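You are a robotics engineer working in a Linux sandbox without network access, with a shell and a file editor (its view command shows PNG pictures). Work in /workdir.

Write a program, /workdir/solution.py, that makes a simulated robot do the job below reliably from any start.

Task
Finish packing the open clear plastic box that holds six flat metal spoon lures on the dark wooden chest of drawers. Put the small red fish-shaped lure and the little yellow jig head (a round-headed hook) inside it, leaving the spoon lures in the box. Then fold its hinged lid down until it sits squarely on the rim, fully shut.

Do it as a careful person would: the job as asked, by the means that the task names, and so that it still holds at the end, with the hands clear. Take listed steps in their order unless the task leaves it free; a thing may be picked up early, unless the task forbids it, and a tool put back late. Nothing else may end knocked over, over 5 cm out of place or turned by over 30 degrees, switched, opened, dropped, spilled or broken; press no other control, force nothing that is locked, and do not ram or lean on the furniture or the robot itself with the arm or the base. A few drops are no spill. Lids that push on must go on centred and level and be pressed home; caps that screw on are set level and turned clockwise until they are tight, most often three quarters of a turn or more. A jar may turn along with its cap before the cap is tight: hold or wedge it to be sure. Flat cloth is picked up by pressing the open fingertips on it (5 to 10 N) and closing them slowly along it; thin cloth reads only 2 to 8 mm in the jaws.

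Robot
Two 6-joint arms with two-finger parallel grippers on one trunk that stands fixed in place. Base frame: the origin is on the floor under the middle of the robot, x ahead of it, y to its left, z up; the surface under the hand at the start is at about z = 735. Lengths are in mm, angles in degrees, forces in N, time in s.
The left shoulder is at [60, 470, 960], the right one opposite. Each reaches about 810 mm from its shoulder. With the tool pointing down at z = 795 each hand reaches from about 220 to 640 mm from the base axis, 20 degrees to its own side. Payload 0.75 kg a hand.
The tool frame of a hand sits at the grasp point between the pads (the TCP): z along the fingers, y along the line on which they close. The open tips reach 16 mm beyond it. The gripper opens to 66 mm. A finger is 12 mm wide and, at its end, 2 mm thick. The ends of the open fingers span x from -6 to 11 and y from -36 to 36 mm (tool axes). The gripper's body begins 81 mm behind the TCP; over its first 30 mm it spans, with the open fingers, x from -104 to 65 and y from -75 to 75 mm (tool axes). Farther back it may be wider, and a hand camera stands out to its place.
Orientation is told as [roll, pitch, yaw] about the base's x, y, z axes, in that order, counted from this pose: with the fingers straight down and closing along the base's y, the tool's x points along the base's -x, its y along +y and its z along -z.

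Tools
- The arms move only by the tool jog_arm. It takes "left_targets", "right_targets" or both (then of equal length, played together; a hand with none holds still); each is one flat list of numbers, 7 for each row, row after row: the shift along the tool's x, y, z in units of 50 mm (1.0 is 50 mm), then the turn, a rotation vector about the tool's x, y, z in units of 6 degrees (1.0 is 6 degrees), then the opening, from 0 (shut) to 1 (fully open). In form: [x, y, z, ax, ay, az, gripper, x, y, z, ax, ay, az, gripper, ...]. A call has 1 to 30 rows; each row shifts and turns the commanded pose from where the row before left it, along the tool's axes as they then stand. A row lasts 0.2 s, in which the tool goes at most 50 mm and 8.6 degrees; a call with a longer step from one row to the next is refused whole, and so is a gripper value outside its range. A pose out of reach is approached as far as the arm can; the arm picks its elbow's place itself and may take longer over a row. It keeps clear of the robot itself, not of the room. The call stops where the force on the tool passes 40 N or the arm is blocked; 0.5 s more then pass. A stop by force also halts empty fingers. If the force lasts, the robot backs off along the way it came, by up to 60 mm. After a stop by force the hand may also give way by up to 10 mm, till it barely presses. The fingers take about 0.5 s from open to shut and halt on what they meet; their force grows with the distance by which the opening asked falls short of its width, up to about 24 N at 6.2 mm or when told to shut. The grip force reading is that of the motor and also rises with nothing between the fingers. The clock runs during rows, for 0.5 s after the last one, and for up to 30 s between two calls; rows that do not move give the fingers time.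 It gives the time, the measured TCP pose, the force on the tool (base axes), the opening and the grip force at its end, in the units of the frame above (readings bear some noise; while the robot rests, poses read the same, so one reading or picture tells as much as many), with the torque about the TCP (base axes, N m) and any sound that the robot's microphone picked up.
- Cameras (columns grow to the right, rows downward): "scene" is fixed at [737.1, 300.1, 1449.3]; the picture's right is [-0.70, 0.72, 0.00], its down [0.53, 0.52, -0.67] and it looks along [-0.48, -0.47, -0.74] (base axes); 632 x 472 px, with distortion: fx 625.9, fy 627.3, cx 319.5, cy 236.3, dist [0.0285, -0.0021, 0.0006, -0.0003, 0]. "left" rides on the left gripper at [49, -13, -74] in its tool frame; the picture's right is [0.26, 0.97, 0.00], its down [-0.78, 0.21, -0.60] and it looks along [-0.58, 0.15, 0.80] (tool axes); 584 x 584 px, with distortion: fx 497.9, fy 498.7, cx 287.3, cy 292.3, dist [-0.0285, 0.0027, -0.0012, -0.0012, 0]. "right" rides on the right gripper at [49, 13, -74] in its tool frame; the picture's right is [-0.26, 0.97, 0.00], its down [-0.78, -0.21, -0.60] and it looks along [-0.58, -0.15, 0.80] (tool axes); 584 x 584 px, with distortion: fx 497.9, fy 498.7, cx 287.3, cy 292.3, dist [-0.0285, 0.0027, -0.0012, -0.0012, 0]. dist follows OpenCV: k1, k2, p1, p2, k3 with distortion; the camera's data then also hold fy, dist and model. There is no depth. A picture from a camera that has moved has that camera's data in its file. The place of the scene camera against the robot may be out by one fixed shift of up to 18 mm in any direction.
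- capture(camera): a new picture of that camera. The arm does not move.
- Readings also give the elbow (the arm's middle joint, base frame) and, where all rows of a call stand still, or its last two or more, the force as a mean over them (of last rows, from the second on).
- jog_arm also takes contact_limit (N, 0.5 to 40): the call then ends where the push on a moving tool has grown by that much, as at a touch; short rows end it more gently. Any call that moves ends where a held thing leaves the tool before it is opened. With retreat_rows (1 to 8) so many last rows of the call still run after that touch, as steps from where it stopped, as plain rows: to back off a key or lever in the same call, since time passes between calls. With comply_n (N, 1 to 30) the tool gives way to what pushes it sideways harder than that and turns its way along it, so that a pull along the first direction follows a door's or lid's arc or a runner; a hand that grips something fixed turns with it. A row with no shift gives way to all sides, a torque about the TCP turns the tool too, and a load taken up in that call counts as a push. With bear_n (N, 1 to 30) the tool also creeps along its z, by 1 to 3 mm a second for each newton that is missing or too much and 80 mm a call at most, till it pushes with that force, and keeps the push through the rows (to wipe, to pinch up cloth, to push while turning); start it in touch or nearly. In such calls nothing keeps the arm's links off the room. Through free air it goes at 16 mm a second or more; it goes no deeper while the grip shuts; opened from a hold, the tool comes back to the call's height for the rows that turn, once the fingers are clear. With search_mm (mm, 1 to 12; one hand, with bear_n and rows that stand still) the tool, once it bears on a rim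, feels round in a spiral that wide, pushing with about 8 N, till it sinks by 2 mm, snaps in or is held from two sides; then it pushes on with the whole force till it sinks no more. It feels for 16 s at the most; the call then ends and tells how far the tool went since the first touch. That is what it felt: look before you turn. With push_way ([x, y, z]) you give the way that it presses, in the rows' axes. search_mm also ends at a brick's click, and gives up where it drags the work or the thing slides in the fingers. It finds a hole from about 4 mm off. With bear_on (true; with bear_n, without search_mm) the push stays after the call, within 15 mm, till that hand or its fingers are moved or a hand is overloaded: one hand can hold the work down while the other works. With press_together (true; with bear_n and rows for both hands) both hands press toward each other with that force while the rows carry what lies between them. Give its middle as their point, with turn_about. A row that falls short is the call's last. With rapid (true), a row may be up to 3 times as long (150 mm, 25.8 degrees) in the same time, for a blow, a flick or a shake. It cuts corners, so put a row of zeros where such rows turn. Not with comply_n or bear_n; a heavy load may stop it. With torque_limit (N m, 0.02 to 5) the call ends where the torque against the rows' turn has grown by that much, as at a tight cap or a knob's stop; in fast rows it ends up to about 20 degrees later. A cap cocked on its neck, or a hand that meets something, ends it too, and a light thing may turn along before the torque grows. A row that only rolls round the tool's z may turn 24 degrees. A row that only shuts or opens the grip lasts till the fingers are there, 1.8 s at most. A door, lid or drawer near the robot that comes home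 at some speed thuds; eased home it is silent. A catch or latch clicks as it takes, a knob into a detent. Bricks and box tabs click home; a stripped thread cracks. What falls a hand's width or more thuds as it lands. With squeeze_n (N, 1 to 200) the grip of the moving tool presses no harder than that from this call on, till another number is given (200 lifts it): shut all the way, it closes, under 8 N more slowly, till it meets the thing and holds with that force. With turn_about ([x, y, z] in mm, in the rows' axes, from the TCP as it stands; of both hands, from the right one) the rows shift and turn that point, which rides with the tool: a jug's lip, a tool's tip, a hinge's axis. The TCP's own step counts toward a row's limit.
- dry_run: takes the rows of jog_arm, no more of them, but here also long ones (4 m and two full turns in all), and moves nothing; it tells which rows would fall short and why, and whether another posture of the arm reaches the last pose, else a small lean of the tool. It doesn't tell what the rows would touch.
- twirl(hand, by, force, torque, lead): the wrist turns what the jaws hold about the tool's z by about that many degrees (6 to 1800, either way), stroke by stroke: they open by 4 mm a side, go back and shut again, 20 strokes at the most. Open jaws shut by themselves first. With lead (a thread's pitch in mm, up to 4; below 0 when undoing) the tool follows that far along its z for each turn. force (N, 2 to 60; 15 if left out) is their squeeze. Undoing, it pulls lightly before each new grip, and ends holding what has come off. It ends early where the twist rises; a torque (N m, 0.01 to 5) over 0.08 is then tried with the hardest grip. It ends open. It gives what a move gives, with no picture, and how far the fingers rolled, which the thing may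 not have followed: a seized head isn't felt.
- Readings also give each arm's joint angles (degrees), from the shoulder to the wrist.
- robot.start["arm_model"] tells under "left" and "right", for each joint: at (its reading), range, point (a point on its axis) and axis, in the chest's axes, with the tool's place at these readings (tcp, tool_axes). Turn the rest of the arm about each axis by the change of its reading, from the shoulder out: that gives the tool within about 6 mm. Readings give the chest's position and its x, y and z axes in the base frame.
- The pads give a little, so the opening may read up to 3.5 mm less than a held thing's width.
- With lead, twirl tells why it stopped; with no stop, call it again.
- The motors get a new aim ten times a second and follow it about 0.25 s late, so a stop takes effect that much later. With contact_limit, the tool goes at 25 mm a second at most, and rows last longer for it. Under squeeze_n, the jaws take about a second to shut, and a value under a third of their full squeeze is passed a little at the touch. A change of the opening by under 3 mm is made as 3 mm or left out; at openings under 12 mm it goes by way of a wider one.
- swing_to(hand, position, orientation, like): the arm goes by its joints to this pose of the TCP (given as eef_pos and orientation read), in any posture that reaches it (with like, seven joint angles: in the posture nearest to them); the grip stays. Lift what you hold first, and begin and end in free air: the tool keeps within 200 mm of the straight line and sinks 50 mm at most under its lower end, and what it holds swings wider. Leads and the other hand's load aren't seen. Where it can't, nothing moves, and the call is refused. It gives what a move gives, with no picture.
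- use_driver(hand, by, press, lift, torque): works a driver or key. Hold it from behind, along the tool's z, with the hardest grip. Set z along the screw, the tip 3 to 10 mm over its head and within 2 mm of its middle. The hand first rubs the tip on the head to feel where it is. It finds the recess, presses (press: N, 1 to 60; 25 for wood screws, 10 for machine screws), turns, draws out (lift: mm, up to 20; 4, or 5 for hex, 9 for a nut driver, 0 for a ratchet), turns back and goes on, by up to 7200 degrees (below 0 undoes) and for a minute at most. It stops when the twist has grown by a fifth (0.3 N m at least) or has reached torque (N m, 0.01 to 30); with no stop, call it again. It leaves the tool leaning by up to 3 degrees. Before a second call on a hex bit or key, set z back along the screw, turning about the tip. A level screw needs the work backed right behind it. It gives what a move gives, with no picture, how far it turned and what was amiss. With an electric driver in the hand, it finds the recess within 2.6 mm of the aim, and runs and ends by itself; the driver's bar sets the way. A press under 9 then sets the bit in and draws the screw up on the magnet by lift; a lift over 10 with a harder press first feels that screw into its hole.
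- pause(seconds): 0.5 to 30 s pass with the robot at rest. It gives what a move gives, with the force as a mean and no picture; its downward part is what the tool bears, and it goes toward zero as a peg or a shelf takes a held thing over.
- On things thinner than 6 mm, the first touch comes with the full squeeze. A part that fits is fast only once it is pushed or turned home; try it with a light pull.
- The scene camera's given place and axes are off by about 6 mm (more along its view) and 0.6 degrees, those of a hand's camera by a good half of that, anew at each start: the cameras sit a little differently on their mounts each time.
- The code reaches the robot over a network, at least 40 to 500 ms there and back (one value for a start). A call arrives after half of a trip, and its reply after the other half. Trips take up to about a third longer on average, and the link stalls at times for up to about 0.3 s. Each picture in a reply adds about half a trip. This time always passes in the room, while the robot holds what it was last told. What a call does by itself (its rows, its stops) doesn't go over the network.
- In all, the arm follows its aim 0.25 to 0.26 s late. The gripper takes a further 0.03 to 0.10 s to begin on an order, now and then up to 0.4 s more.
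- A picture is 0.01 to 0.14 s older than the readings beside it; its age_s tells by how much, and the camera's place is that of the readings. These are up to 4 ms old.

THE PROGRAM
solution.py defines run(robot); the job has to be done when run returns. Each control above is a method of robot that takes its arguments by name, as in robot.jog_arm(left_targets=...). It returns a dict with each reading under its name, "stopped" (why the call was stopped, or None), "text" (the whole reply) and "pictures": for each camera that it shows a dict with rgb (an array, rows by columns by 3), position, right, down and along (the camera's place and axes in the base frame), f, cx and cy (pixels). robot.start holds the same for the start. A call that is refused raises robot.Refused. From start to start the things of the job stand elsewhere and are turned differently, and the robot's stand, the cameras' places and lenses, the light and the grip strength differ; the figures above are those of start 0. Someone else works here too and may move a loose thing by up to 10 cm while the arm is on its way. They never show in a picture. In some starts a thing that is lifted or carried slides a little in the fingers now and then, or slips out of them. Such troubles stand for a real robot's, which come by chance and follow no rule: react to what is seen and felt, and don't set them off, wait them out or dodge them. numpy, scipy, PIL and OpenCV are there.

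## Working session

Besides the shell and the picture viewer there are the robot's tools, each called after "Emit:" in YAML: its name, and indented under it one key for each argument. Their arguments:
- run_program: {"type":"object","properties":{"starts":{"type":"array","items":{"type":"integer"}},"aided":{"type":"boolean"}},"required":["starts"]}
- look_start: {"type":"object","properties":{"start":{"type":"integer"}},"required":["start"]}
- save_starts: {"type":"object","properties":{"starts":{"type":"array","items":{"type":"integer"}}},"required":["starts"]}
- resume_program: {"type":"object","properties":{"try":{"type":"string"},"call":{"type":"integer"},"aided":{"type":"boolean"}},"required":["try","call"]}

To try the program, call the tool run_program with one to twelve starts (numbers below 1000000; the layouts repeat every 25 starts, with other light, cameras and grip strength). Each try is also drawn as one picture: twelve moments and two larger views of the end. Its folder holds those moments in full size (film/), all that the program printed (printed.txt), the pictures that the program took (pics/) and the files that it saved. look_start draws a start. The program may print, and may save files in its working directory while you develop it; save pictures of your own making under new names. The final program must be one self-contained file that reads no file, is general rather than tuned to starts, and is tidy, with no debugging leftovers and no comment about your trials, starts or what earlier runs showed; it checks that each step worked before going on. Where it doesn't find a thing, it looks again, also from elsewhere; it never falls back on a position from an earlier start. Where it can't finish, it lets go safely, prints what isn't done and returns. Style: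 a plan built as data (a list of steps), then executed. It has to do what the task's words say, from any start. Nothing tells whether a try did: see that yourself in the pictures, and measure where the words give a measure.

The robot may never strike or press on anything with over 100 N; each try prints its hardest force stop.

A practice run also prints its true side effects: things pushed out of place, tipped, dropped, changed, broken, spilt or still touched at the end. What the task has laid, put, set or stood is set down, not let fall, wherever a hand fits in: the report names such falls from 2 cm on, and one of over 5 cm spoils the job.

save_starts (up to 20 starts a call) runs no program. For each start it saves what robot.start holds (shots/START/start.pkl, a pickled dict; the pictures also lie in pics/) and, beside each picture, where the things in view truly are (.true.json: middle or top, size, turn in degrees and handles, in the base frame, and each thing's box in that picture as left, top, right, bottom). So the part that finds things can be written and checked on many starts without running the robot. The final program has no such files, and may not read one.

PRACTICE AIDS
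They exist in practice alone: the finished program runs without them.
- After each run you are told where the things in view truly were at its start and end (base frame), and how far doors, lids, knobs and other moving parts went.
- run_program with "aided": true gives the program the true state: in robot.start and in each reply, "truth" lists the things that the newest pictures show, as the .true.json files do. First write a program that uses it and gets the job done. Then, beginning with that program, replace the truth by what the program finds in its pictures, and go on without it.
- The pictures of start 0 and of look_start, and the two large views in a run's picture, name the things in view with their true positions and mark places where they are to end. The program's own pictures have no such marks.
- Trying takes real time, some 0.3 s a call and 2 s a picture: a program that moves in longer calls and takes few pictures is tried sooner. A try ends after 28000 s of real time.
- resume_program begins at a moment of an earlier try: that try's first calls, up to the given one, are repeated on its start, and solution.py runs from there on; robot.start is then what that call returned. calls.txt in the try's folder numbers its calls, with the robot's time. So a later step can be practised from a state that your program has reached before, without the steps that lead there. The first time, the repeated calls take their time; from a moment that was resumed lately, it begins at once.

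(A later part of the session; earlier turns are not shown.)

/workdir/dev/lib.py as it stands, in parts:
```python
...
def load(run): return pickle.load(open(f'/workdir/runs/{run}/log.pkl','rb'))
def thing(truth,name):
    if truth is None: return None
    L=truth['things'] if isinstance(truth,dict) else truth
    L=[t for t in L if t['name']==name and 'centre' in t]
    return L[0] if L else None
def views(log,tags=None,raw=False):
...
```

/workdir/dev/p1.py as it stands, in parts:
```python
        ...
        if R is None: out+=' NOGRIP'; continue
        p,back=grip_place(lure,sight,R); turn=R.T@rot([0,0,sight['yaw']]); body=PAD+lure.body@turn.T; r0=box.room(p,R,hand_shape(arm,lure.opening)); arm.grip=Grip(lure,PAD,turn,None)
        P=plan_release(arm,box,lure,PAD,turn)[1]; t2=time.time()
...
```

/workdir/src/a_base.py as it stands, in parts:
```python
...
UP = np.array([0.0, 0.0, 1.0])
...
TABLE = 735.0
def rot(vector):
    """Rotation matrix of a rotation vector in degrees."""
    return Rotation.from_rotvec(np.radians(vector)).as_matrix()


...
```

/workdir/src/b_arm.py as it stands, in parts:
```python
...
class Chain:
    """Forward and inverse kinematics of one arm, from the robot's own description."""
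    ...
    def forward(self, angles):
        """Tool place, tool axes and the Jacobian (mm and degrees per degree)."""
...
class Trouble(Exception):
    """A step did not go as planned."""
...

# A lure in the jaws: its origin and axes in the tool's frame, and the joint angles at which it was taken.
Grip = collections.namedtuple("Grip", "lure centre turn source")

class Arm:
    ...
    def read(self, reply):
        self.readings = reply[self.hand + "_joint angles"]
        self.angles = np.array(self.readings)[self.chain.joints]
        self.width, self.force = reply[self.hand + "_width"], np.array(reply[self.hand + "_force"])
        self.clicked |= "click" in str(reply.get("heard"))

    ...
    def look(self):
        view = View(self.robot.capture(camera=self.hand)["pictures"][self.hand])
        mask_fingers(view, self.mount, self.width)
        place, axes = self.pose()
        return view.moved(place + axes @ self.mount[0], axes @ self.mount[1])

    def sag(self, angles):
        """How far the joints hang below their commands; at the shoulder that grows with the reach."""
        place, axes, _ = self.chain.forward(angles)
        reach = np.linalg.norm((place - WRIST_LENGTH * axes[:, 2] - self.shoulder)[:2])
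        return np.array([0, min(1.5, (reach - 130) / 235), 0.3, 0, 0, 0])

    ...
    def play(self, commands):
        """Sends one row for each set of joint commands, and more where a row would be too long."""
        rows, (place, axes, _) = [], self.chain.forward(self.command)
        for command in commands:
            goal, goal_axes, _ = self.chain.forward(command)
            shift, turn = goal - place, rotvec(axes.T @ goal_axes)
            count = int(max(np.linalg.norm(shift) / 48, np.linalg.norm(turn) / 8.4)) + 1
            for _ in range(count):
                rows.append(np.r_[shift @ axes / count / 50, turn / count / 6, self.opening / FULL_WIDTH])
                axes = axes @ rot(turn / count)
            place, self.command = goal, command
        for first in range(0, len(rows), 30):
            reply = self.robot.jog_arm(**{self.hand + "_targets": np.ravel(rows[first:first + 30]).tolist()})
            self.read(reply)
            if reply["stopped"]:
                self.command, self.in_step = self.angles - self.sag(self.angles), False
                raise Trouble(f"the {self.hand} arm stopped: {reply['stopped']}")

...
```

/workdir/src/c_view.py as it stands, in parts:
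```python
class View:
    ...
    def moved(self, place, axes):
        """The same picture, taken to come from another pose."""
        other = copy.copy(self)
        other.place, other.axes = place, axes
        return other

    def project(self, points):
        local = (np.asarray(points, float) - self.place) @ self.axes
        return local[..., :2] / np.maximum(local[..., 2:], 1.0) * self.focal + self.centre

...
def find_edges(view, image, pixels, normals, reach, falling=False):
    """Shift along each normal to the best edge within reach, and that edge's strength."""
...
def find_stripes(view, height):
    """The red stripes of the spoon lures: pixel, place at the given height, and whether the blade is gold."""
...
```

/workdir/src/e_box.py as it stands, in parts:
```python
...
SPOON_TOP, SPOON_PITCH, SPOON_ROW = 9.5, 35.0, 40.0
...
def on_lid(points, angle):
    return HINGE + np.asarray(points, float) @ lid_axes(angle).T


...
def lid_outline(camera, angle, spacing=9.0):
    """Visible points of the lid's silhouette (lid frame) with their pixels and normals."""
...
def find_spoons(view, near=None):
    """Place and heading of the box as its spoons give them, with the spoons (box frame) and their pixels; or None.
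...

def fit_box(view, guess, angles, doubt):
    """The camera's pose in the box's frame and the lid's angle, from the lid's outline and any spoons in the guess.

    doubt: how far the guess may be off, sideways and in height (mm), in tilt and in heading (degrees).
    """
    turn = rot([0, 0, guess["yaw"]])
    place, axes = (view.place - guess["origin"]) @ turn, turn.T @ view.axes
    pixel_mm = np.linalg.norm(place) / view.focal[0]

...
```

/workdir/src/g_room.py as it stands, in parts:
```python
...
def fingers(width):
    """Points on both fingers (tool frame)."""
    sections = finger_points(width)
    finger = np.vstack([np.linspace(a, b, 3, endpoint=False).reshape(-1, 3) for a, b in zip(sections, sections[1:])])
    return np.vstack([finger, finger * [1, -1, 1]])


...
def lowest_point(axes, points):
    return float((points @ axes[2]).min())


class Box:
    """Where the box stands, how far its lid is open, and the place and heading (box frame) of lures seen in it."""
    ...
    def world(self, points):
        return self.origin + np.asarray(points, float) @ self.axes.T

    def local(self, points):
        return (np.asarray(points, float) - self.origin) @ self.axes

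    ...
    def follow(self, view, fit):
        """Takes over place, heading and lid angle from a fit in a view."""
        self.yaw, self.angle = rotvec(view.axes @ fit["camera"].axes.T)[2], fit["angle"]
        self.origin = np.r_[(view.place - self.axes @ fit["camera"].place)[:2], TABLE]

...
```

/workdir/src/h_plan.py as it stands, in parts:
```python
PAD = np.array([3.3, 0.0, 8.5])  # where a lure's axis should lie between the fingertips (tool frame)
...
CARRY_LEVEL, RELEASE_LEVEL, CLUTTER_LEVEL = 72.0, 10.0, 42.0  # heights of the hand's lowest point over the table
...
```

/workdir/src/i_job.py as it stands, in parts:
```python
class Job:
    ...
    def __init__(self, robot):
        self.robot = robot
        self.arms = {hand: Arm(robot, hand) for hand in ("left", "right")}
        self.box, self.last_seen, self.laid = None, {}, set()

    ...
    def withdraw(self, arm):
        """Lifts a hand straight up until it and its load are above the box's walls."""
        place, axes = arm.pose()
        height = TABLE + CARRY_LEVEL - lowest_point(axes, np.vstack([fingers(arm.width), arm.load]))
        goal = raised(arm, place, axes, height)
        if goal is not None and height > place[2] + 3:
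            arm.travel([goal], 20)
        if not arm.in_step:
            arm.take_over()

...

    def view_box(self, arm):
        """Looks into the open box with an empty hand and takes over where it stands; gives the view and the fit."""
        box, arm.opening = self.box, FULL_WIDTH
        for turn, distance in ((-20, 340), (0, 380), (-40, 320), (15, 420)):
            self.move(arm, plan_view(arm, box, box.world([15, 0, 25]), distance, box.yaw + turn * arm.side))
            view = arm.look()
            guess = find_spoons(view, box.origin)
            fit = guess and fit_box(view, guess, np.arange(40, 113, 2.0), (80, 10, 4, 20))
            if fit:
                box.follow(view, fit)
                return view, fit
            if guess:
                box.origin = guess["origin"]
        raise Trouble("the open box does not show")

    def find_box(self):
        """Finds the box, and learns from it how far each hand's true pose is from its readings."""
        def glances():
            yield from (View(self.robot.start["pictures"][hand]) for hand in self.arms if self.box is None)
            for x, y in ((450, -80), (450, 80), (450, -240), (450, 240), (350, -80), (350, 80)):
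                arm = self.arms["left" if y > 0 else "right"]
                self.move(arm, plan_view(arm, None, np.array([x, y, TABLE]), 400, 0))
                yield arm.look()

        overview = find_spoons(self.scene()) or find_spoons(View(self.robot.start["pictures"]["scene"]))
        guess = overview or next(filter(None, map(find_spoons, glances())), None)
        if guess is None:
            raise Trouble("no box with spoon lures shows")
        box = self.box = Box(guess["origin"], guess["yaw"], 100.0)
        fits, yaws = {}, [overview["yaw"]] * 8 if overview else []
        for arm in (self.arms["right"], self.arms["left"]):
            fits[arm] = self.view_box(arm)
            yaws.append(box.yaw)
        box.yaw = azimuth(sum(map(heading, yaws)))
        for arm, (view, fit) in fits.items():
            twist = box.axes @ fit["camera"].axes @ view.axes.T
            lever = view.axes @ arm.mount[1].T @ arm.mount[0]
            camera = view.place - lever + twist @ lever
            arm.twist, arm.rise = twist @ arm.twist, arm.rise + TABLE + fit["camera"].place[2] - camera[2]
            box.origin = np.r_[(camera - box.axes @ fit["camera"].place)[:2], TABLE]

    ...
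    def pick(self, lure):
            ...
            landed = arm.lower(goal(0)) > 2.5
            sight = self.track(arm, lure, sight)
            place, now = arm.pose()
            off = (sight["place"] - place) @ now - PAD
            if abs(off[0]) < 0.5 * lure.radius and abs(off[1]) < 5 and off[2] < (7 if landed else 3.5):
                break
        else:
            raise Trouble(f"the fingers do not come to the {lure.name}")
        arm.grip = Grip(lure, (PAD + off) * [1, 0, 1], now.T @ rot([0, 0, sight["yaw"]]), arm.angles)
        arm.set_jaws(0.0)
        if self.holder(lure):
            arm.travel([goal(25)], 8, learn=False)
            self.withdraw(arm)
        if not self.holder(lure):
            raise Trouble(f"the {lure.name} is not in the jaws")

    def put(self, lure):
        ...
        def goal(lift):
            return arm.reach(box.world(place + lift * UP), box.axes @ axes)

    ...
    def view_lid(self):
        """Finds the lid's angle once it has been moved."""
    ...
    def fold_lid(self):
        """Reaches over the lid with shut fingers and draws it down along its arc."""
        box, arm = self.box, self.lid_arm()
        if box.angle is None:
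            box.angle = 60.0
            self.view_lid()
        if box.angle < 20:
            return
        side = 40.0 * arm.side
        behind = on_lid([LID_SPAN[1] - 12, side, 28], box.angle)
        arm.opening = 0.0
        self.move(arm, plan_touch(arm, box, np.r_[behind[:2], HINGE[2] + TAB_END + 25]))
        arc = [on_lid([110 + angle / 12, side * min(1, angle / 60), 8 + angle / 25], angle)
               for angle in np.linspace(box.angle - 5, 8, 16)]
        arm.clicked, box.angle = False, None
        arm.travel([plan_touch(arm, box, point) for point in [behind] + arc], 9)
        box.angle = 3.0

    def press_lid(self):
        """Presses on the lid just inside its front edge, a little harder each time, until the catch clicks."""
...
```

View /workdir/view/a.jpg

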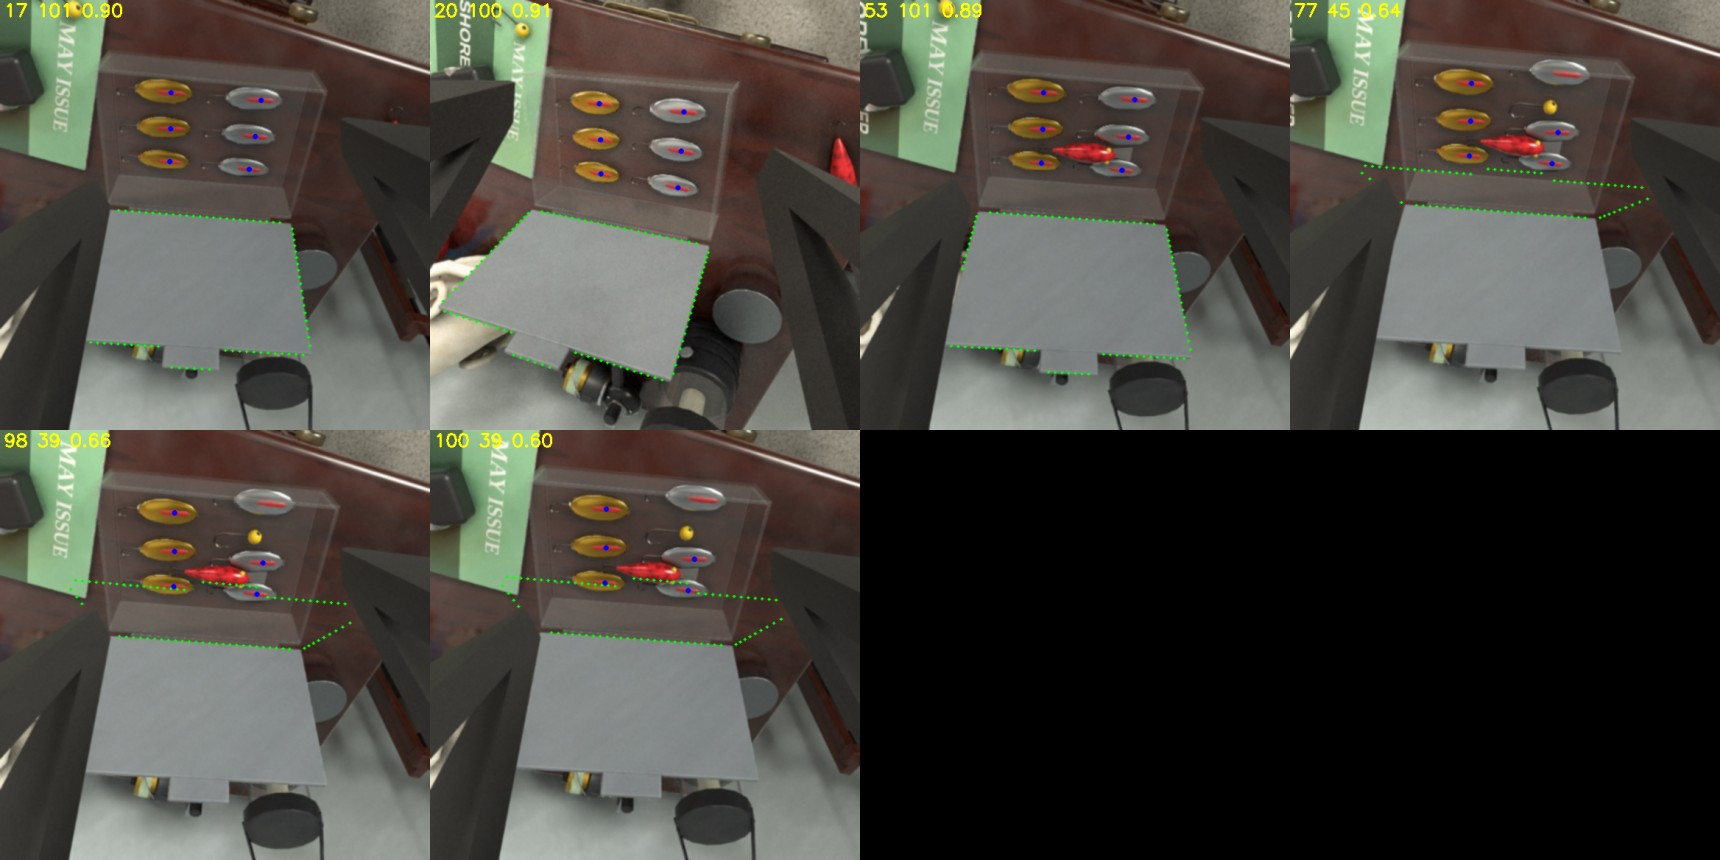

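```bash
cd /workdir; cat > dev/z.py <<'EOF'
exec(open('/workdir/dev/lib.py').read())
for run in sum([sorted(glob.glob('/workdir/runs/'+a+'_start*'),key=lambda s:int(s.split('start')[-1])) for a in sys.argv[1:]],[]):
    run=os.path.basename(run); log=load(run); C={h:Chain(log[0]['r'],h) for h in('left','right')}; out=run; G=None
    for i,e in enumerate(log):
        if e['kind']!='jog_arm' or 'want' in e['loc']: continue
        h='left' if 'left_targets' in e['args'] else 'right'; a=e['arms'][h]
        if e['stack'] not in (['pick'],['put']): continue
        jig=e['loc']['lure']=='jig head'; t=thing(log[i-1]['r']['truth'],'yellow jig head' if jig else 'red crankbait')
        p,R,_=C[h].forward(a['q']); p=p+a['rise']*UP; R=a['twist']@R
        if e['stack']==['pick']:
            t=thing(e['r']['truth'],'yellow jig head' if jig else 'red crankbait')
            s=e['loc']['sight']; true=np.array(t['centre'])+rot([0,0,t['yaw']])@([-15,-4,0.7] if jig else [-8,0,0])
            e0=s['place']-true
            G=((np.array(t['centre'])+e0-p)@R,e0,e['loc']['off'][2])
        else:
            B=Box(*e['box']); tb=thing(e['r']['truth'],'clear lure box') or tb0
            T=Box([*tb['centre'][:2],735],tb['yaw']+90,0)
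            out+=f" | {'j' if jig else 'c'} pick dz {G[1][2]:4.1f} off {G[2]:4.1f} rel {(B.local(p+R@G[0])-T.local(t['centre'])).round().astype(int)}"
        tb0=thing(e['r']['truth'],'clear lure box') or (tb0 if 'tb0' in dir() else None)
    print(out)
EOF
python dev/z.py 013 014
```

```text
013_start1 | c pick dz  2.3 off  0.4 rel [ 1 -1  3] | j pick dz  5.1 off  2.5 rel [-2  0  6]
013_start4 | c pick dz  1.6 off  0.4 rel [0 1 0] | j pick dz  8.6 off  1.1 rel [ 6  1 10]
013_start5 | c pick dz  0.6 off -0.2 rel [-2  2  2] | j pick dz  3.6 off  3.5 rel [5 0 4]
013_start6 | c pick dz  1.4 off  0.4 rel [-2 -2  2] | j pick dz  3.2 off  3.2 rel [ 2 -2  2]
013_start8 | c pick dz  2.4 off  0.7 rel [-3  0  3] | j pick dz  5.2 off  2.9 rel [ 4 -3  6]
013_start9 | c pick dz  4.4 off  0.6 rel [ 0 -1  3] | j pick dz  4.4 off  4.7 rel [ 6 -7 -3]
013_start14 | c pick dz  2.1 off -0.5 rel [1 2 4] | j pick dz  6.9 off  1.6 rel [ 7 -4 -1]
013_start16 | c pick dz  8.2 off -0.3 rel [ 3 -2 10] | j pick dz  0.6 off  4.1 rel [-1  1  0]
014_start7 | c pick dz  2.3 off  1.6 rel [-3 -4  0] | j pick dz  5.7 off  2.3 rel [ 7  1 -3]
014_start10 | c pick dz  3.4 off  1.1 rel [2 0 5] | j pick dz  3.7 off  2.2 rel [-3 -5 12]
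014_start11 | c pick dz  2.3 off -0.4 rel [0 1 1] | j pick dz  2.9 off  3.4 rel [ 4 -2  1]
014_start12 | c pick dz  2.4 off  1.5 rel [2 0 2] | j pick dz  2.1 off  3.8 rel [-1 -3  0]
014_start13 | c pick dz  2.5 off  0.9 rel [ 4 -1  2] | j pick dz  3.1 off  4.4 rel [ 2 -2  3]
014_start15 | c pick dz  0.7 off  5.3 rel [-3 -1  7] | j pick dz  4.2 off  2.7 rel [-2  1  5]
014_start17 | c pick dz  3.0 off -0.9 rel [-1 -2  3] | j pick dz  5.2 off  3.3 rel [6 2 4]
```

```bash
cd /workdir; python - <<'EOF'
s=open('src/e_box.py').read()
old=s[s.index("def fit_box"):]
new='''def fit_lid(view, guess, angles, doubt):
    """The camera's pose in the box's frame and the lid's angle, from the lid's outline and any spoons in the guess.

    angles: the lid angles to start from; doubt: how far the guess may be off sideways and in height (mm),
    in tilt and in heading (degrees), and how far the spoons may be off their places (mm). None if nothing fits.
    """
    turn = rot([0, 0, guess["yaw"]])
    place, axes = (view.place - guess["origin"]) @ turn, turn.T @ view.axes
    spoon_pixels = 0.5 + doubt[4] * view.focal[0] / np.linalg.norm(place)
    image = np.sqrt(view.rgb)

    def camera(x):
        return view.moved(place + x[:3], rot(x[3:6]) @ axes)

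    def spoon_misses(x):
        return np.r_[(camera(x).project(guess["spoons"]) - guess["pixels"]).ravel() / spoon_pixels,
                     x[:6] / np.array(doubt)[[0, 0, 1, 2, 2, 3]]]

    def refine(x):
        angle = x[6]
        for reach in (16, 10, 6, 3):
            points, pixels, normals = lid_outline(camera(x), x[6])
            if len(points) < 20:
                return None
            offset, strength = find_edges(view, image, pixels, normals, reach)
            targets, weight = pixels + normals * offset[:, None], np.minimum(strength / 0.5, 1) * (strength > 0.1)

            def edge_misses(x):
                return ((camera(x).project(on_lid(points, x[6])) - targets) * normals).sum(1)

            x = least_squares(lambda x: np.r_[spoon_misses(x), edge_misses(x) * weight / (0.5 * reach), (x[6] - angle) / 8],
                              x, loss="cauchy").x
        hits = (np.abs(edge_misses(x)) < 1.5) & (weight > 0)
        return dict(camera=camera(x), angle=float(x[6]), support=weight @ hits) if hits.mean() > 0.7 else None

    start = least_squares(spoon_misses, np.zeros(6), loss="soft_l1").x
    return best_fit(refine(np.r_[start, angle]) for angle in angles)


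def best_fit(fits):
    return max(filter(None, fits), key=lambda fit: fit["support"], default=None)


def fit_open_box(view, guess, settled):
    """The fit of an open box; settled tells that the hand's pose has been corrected and the spoons may have moved."""
    return fit_lid(view, guess, range(70, 113, 6), (80, 6, 1.5, 20, 1.5) if settled else (80, 10, 4, 20, 0.3))


def fit_lowered_lid(view, origin, yaw):
    """The fit of a lid that hides the spoons, on a box that stands near the origin."""
    guesses = [dict(origin=origin + (x, y, 0), yaw=yaw, spoons=np.zeros((0, 3)), pixels=np.zeros((0, 2)))
               for x, y in ((0, 0), (-9, -9), (-9, 9), (9, -9), (9, 9))]
    return best_fit(fit_lid(view, guess, (0, 15), (10, 3, 1.5, 4, 0)) for guess in guesses)
'''
s=s.replace(old,new)
open('src/e_box.py','w').write(s)
s=open('src/i_job.py').read()
s=s.replace("fit = guess and fit_box(view, guess, np.arange(40, 113, 2.0), (80, 10, 4, 20))","fit = guess and fit_open_box(view, guess, settled)")
s=s.replace("def view_box(self, arm):","def view_box(self, arm, settled=True):").replace("fits[arm] = self.view_box(arm)","fits[arm] = self.view_box(arm, settled=False)")
s=s.replace('''        arm.grip = Grip(lure, (PAD + off) * [1, 0, 1], now.T @ rot([0, 0, sight["yaw"]]), arm.angles)
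''','''        droop = np.clip(sight["place"][2] - TABLE - lure.radius, -6, 12)
        arm.grip = Grip(lure, (PAD + off) * [1, 0, 1], now.T @ rot([0, 0, sight["yaw"]]), arm.angles, droop)
''')
s=s.replace("return arm.reach(box.world(place + lift * UP), box.axes @ axes)","return arm.reach(box.world(place + (lift + arm.grip.droop) * UP), box.axes @ axes)")
s=s.replace("        height = TABLE + CARRY_LEVEL - lowest_point(axes, np.vstack([fingers(arm.width), arm.load]))\n","        height = TABLE + CARRY_LEVEL - lowest_point(axes, np.vstack([fingers(arm.width), arm.load]))\n")
s=s.replace('''        box.angle = 3.0

''','''        if len(find_stripes(arm.look(), TABLE + SPOON_TOP)) > 1:
            raise Trouble("the lid has not come down")
        box.angle = 3.0

''')
s=s.replace('''            box.angle = 60.0
            self.view_lid()''','''            self.view_lid()''')
s=s.replace('''        if box.angle is None:
''','''        if self.lid_moved:
''')
s=s.replace("        arm.clicked, box.angle = False, None\n","        arm.clicked, self.lid_moved = False, True\n")
s=s.replace("self.box, self.last_seen, self.laid = None, {}, set()","self.box, self.last_seen, self.laid, self.lid_moved = None, {}, set(), False")
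open('src/i_job.py','w').write(s)
s=open('src/b_arm.py').read()
s=s.replace('''# A lure in the jaws: its origin and axes in the tool's frame, and the joint angles at which it was taken.
Grip = collections.namedtuple("Grip", "lure centre turn source")''','''# A lure in the jaws: its origin and axes in the tool's frame, the joint angles at which it was taken,
# and how much lower than its readings the hand then was.
Grip = collections.namedtuple("Grip", "lure centre turn source droop")''')
s=s.replace("self.command, self.in_step = self.angles - self.sag(self.angles), False","self.command, self.in_step = self.angles, False")
open('src/b_arm.py','w').write(s)
s=open('dev/p1.py').read().replace("Grip(lure,PAD,turn,None)","Grip(lure,PAD,turn,None,0)"); open('dev/p1.py','w').write(s)
EOF
cat > dev/fits.py <<'EOF'
exec(open('/workdir/dev/lib.py').read())
import time
for run in sum([sorted(glob.glob('/workdir/runs/'+a+'_start*'),key=lambda s:int(s.split('start')[-1])) for a in sys.argv[1:]],[]):
  run=os.path.basename(run); log=load(run); out=run; t=time.time()
  for i,e,h,v,p,R in list(views(log,['check_packed','check_shut','find_box']))[:7]:
    if h=='scene' or 'search' in e['stack']: continue
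    b=Box(*e['box']); g=find_spoons(v,b.origin)
    f=fit_open_box(v,g,e['tag']!='find_box') if g else fit_lowered_lid(v,b.origin,b.yaw)
    tb=thing(e['r']['truth'],'clear lure box')
    if f: b.follow(v,f); out+=' | %3.0f s%2.0f'%(f['angle'],f['support'])+(' %3.0f %3.0f'%tuple(b.origin[:2]-tb['centre'][:2]) if e['tag']!='find_box' else '')
    else: out+=' | NONE'
  print(out,'%.1fs'%(time.time()-t))
EOF
python dev/fits.py 013 014
```

```text
013_start1 | 101 s64 | 101 s84 | 101 s90  -1   3 | 101 s84   0   3 |   0 s89  -3   0 1.4s
013_start4 | 102 s75 | 100 s88 | 102 s70  -5  -4 | 102 s74  -5  -4 |   2 s91  -7  -3 1.4s
013_start5 | 101 s66 |  99 s60 | 101 s75  -6   1 | 101 s73  -7  -1 |   1 s89  -8  -1 1.2s
013_start6 | 102 s68 | 100 s70 | 102 s66  -3  -6 | 102 s71  -2  -7 |   1 s91  -7  -5 1.2s
013_start8 | 101 s75 |  99 s63 | 101 s84   1  -7 | 101 s81   2  -7 |  -0 s90  -1 -11 1.3s
013_start9 | 101 s84 | 100 s49 | 101 s86  -8  -4 | 101 s89  -7  -4 |   1 s86 -11  -5 1.3s
013_start14 | 102 s89 | 101 s85 | 101 s90  -7  -0 | 101 s89  -6  -1 |   1 s90 -10   0 |   1 s89 -11  -1 1.6sTraceback (most recent call last):
  File "/workdir/dev/fits.py", line 7, in <module>
    b=Box(*e['box']); g=find_spoons(v,b.origin)
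TypeError: __main__.Box() argument after * must be an iterable, not NoneType
```

```bash
cd /workdir && ls && cat build.sh && wc -l src/*.py && cat dev/fits.py
```

```text
build.sh
dev
pics
runs
shots
solution.py
src
start0
view
#!/bin/sh
cd /workdir; cat src/[a-w]_*.py > solution.py
[ "$1" = final ] || cat dev/spy.py >> solution.py
python -c "import ast;ast.parse(open('solution.py').read())"; wc -l solution.py
   44 src/a_base.py
  192 src/b_arm.py
  126 src/c_view.py
   67 src/d_hand.py
  135 src/e_box.py
  113 src/f_lure.py
   78 src/g_room.py
  171 src/h_plan.py
  382 src/i_job.py
   64 src/x1.py
   66 src/x2.py
   72 src/x3.py
   77 src/x4.py
 1587 total
exec(open('/workdir/dev/lib.py').read())
import time
for run in sum([sorted(glob.glob('/workdir/runs/'+a+'_start*'),key=lambda s:int(s.split('start')[-1])) for a in sys.argv[1:]],[]):
  run=os.path.basename(run); log=load(run); out=run; t=time.time()
  for i,e,h,v,p,R in list(views(log,['check_packed','check_shut','find_box']))[:7]:
    if h=='scene' or 'search' in e['stack']: continue
    b=Box(*e['box']); g=find_spoons(v,b.origin)
    f=fit_open_box(v,g,e['tag']!='find_box') if g else fit_lowered_lid(v,b.origin,b.yaw)
    tb=thing(e['r']['truth'],'clear lure box')
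    if f: b.follow(v,f); out+=' | %3.0f s%2.0f'%(f['angle'],f['support'])+(' %3.0f %3.0f'%tuple(b.origin[:2]-tb['centre'][:2]) if e['tag']!='find_box' else '')
    else: out+=' | NONE'
  print(out,'%.1fs'%(time.time()-t))
```

```bash
cd /workdir && cat src/a_base.py src/b_arm.py
```

```text
import collections
import copy
import functools
import itertools

import cv2
import numpy as np
from scipy.optimize import least_squares
from scipy.spatial.transform import Rotation

DOWN = np.diag([-1.0, 1.0, -1.0])
UP = np.array([0.0, 0.0, 1.0])
FULL_WIDTH = 66.0
TABLE = 735.0


def rot(vector):
    """Rotation matrix of a rotation vector in degrees."""
    return Rotation.from_rotvec(np.radians(vector)).as_matrix()


def rotvec(matrix):
    return np.degrees(Rotation.from_matrix(matrix).as_rotvec())


def unit(vector):
    return np.asarray(vector, float) / np.linalg.norm(vector)


def heading(degrees):
    return np.array([np.cos(np.radians(degrees)), np.sin(np.radians(degrees)), 0.0])


def azimuth(vector):
    return float(np.degrees(np.arctan2(vector[1], vector[0])))


def wrap(degrees):
    return (degrees + 180.0) % 360.0 - 180.0


def tool_axes(yaw, pitch=0.0, roll=0.0):
    """Tool axes: fingers down, tipped ahead by pitch and to the left by roll, then turned by yaw."""
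    return rot([0, 0, yaw]) @ rot([roll, 0, 0]) @ rot([0, -pitch, 0]) @ DOWN

WRIST_LENGTH, WRIST_REACH = 200.0, 598.0
FRICTION = np.array([0.17, 1.2, 0.4, 0.12, 0.28, 0.2])  # degrees by which a moving joint trails its command


class Chain:
    """Forward and inverse kinematics of one arm, from the robot's own description."""

    def __init__(self, start, hand):
        model = start["arm_model"][hand]
        chest = np.array(start["chest position"])
        self.joints = [i for i, axis in enumerate(model["axis"]) if np.linalg.norm(axis) > 0.5]
        self.zero = np.array(model["at"])[self.joints]
        self.limits = np.array(model["range"])[self.joints]
        self.points = np.array(model["point"])[self.joints] + chest
        self.axes = np.array([unit(model["axis"][i]) for i in self.joints])
        self.cross = np.array([np.cross(np.eye(3), axis) for axis in self.axes])
        self.tcp = np.array(model["tcp"]) + chest
        self.tool = Rotation.from_matrix(np.array(model["tool_axes"]).T).as_matrix()

    def forward(self, angles):
        """Tool place, tool axes and the Jacobian (mm and degrees per degree)."""
        turn, shift, axes, points = np.eye(3), np.zeros(3), [], []
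        for axis, k, point, a in zip(self.axes, self.cross, self.points, np.radians(angles - self.zero)):
            axes.append(turn @ axis)
            points.append(turn @ point + shift)
            step = np.eye(3) + np.sin(a) * k + (1 - np.cos(a)) * k @ k
            shift = shift + turn @ (point - step @ point)
            turn = turn @ step
        place, axes = turn @ self.tcp + shift, np.array(axes)
        jacobian = np.vstack([np.radians(np.cross(axes, place - np.array(points))).T, axes.T])
        return place, turn @ self.tool, jacobian

    def inverse(self, place, axes):
        """Joint angles for the pose in the arm's usual posture, well inside their ranges; None if there are none."""
        if np.linalg.norm(place - WRIST_LENGTH * axes[:, 2] - self.points[1]) > WRIST_REACH:
            return None
        angles = self.zero.copy()
        for _ in range(40):
            at, now, jacobian = self.forward(angles)
            miss = np.r_[place - at, rotvec(axes @ now.T)]
            if np.abs(miss).max() < 0.01:
                angles = wrap(angles)
                inside = np.all(np.abs(angles - self.limits.mean(1)) < np.ptp(self.limits, axis=1) / 2 - 6)
                return angles if inside and angles[4] * np.sign(self.zero[4]) > 18 else None
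            step = np.linalg.solve(jacobian.T @ jacobian + 1e-3 * np.eye(6), jacobian.T @ miss)
            if np.linalg.norm(miss[3:]) > 60 and abs(miss[3:] @ now[:, 2]) > 30:
                angles[5] += miss[3:] @ jacobian[3:, 5]
            else:
                angles += step * min(1.0, 25.0 / np.abs(step).max())
        return None


class Trouble(Exception):
    """A step did not go as planned."""


class Unseen(Trouble):
    """A thing was looked for everywhere and not found."""


# A lure in the jaws: its origin and axes in the tool's frame, the joint angles at which it was taken,
# and how much lower than its readings the hand then was.
Grip = collections.namedtuple("Grip", "lure centre turn source droop")


class Arm:
    """One arm, moved by joint angles. Its poses are the readings as corrected by what its camera has shown."""

    def __init__(self, robot, hand):
        self.robot, self.hand, self.side = robot, hand, 1 if hand == "left" else -1
        self.chain = Chain(robot.start, hand)
        self.shoulder = self.chain.points[1]
        self.grip, self.clicked = None, False
        self.read(robot.start)
        self.command, self.opening, self.in_step = self.angles, FULL_WIDTH, False
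        self.learned = {1: np.zeros(6), -1: np.zeros(6)}
        self.twist, self.rise = np.eye(3), 0.0
        camera = View(robot.start["pictures"][hand])
        axes = Rotation.from_euler("xyz", robot.start[hand + "_orientation"], degrees=True).as_matrix() @ DOWN
        self.mount = (camera.place - robot.start[hand + "_eef_pos"]) @ axes, axes.T @ camera.axes

    def read(self, reply):
        self.readings = reply[self.hand + "_joint angles"]
        self.angles = np.array(self.readings)[self.chain.joints]
        self.width, self.force = reply[self.hand + "_width"], np.array(reply[self.hand + "_force"])
        self.clicked |= "click" in str(reply.get("heard"))

    @property
    def load(self):
        """Points on what the hand holds (tool frame)."""
        return self.grip.centre + self.grip.lure.hull @ self.grip.turn.T if self.grip else np.zeros((0, 3))

    def pose(self, angles=None):
        place, axes, _ = self.chain.forward(self.angles if angles is None else angles)
        return place + self.rise * UP, self.twist @ axes

    def solve(self, place, axes):
        return self.chain.inverse(place - self.rise * UP, self.twist.T @ axes)

    def reach(self, place, axes):
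        angles = self.solve(place, axes)
        if angles is None:
            raise Trouble(f"the {self.hand} hand cannot reach where it has to go")
        return angles

    def look(self):
        view = View(self.robot.capture(camera=self.hand)["pictures"][self.hand])
        mask_fingers(view, self.mount, self.width)
        place, axes = self.pose()
        return view.moved(place + axes @ self.mount[0], axes @ self.mount[1])

    def sag(self, angles):
        """How far the joints hang below their commands; at the shoulder that grows with the reach."""
        place, axes, _ = self.chain.forward(angles)
        reach = np.linalg.norm((place - WRIST_LENGTH * axes[:, 2] - self.shoulder)[:2])
        return np.array([0, min(1.5, (reach - 130) / 235), 0.3, 0, 0, 0])

    def lead(self, angles, ways):
        """How far the commands must run ahead of joints that move the given ways."""
        return ways * FRICTION - self.sag(angles) + np.where(ways > 0, self.learned[1], self.learned[-1])

    def play(self, commands):
        """Sends one row for each set of joint commands, and more where a row would be too long."""
        rows, (place, axes, _) = [], self.chain.forward(self.command)
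        for command in commands:
            goal, goal_axes, _ = self.chain.forward(command)
            shift, turn = goal - place, rotvec(axes.T @ goal_axes)
            count = int(max(np.linalg.norm(shift) / 48, np.linalg.norm(turn) / 8.4)) + 1
            for _ in range(count):
                rows.append(np.r_[shift @ axes / count / 50, turn / count / 6, self.opening / FULL_WIDTH])
                axes = axes @ rot(turn / count)
            place, self.command = goal, command
        for first in range(0, len(rows), 30):
            reply = self.robot.jog_arm(**{self.hand + "_targets": np.ravel(rows[first:first + 30]).tolist()})
            self.read(reply)
            if reply["stopped"]:
                self.command, self.in_step = self.angles, False
                raise Trouble(f"the {self.hand} arm stopped: {reply['stopped']}")

    def travel(self, goals, stride=30.0, learn=True):
        """Goes through joint goals, a stride (mm) to a row and slower at the end."""
        commands, here, lead, ways = [], self.angles, self.command - self.angles, np.zeros(6)
        for number, goal in enumerate(goals, 1):
            moving = np.abs(goal - here) > 0.5 * FRICTION.clip(0.2, 0.3)
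            goal, ways = np.where(moving, goal, here), np.where(moving, np.sign(goal - here), ways)
            (a, a_axes), (b, b_axes) = self.pose(here), self.pose(goal)
            count = int(max(np.linalg.norm(b - a), 4 * np.linalg.norm(rotvec(a_axes.T @ b_axes))) / stride) + 1
            shares = np.arange(1, count + 1) / count
            if number == len(goals) and np.linalg.norm(b - a) > 8:
                shares = np.r_[shares[:-1], 1 - 0.35 / count, 1 - 0.1 / count, 1]
            for angles in here + np.outer(shares, goal - here):
                lead = np.where(moving, self.lead(angles, ways), lead)
                commands.append(angles + lead)
            here = goal
        self.play(commands + commands[-1:])
        for way in (1, -1) if learn and self.in_step else ():
            self.learned[way] = np.clip(self.learned[way] + 0.5 * (ways == way) * (here - self.angles), -1.0, 1.0)

    def settle(self, goal, tolerance, stride=20.0):
        """Goes to a joint goal and corrects until the tool is within the tolerance (mm)."""
        for _ in range(3):
            if np.linalg.norm(self.pose()[0] - self.pose(goal)[0]) < tolerance and np.abs(goal - self.angles).max() < 1.5:
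                break
            self.travel([goal], stride)

    def lower(self, goal):
        """Goes slowly down to a joint goal where it may touch something; gives the height (mm) that it stays above."""
        self.travel([goal], 6, learn=False)
        return self.pose()[0][2] - self.pose(goal)[0][2]

    def nudge(self, shift):
        """Shifts the command a little; against something fixed, that adds about a newton for each millimetre."""
        jacobian = self.chain.forward(self.command)[2]
        self.play([self.command + np.linalg.solve(jacobian, np.r_[shift, 0, 0, 0])] * 2)

    def set_jaws(self, opening):
        self.opening = opening
        self.play([self.command] * 4)

    def let_go(self):
        opening, self.grip = self.grip.lure.release, None
        self.set_jaws(opening)

    def take_over(self):
        """Gives the arm a known command, which it lacks at the start and after a stop. Needs free air."""
        self.command = self.angles - self.sag(self.angles)
        place, axes, _ = self.chain.forward(self.command)
        orientation = Rotation.from_matrix(axes @ DOWN).as_euler("xyz", degrees=True)
        self.read(self.robot.swing_to(hand=self.hand, position=place.tolist(), orientation=orientation.tolist(),
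                                      like=list(self.readings)))
        self.in_step = True
```

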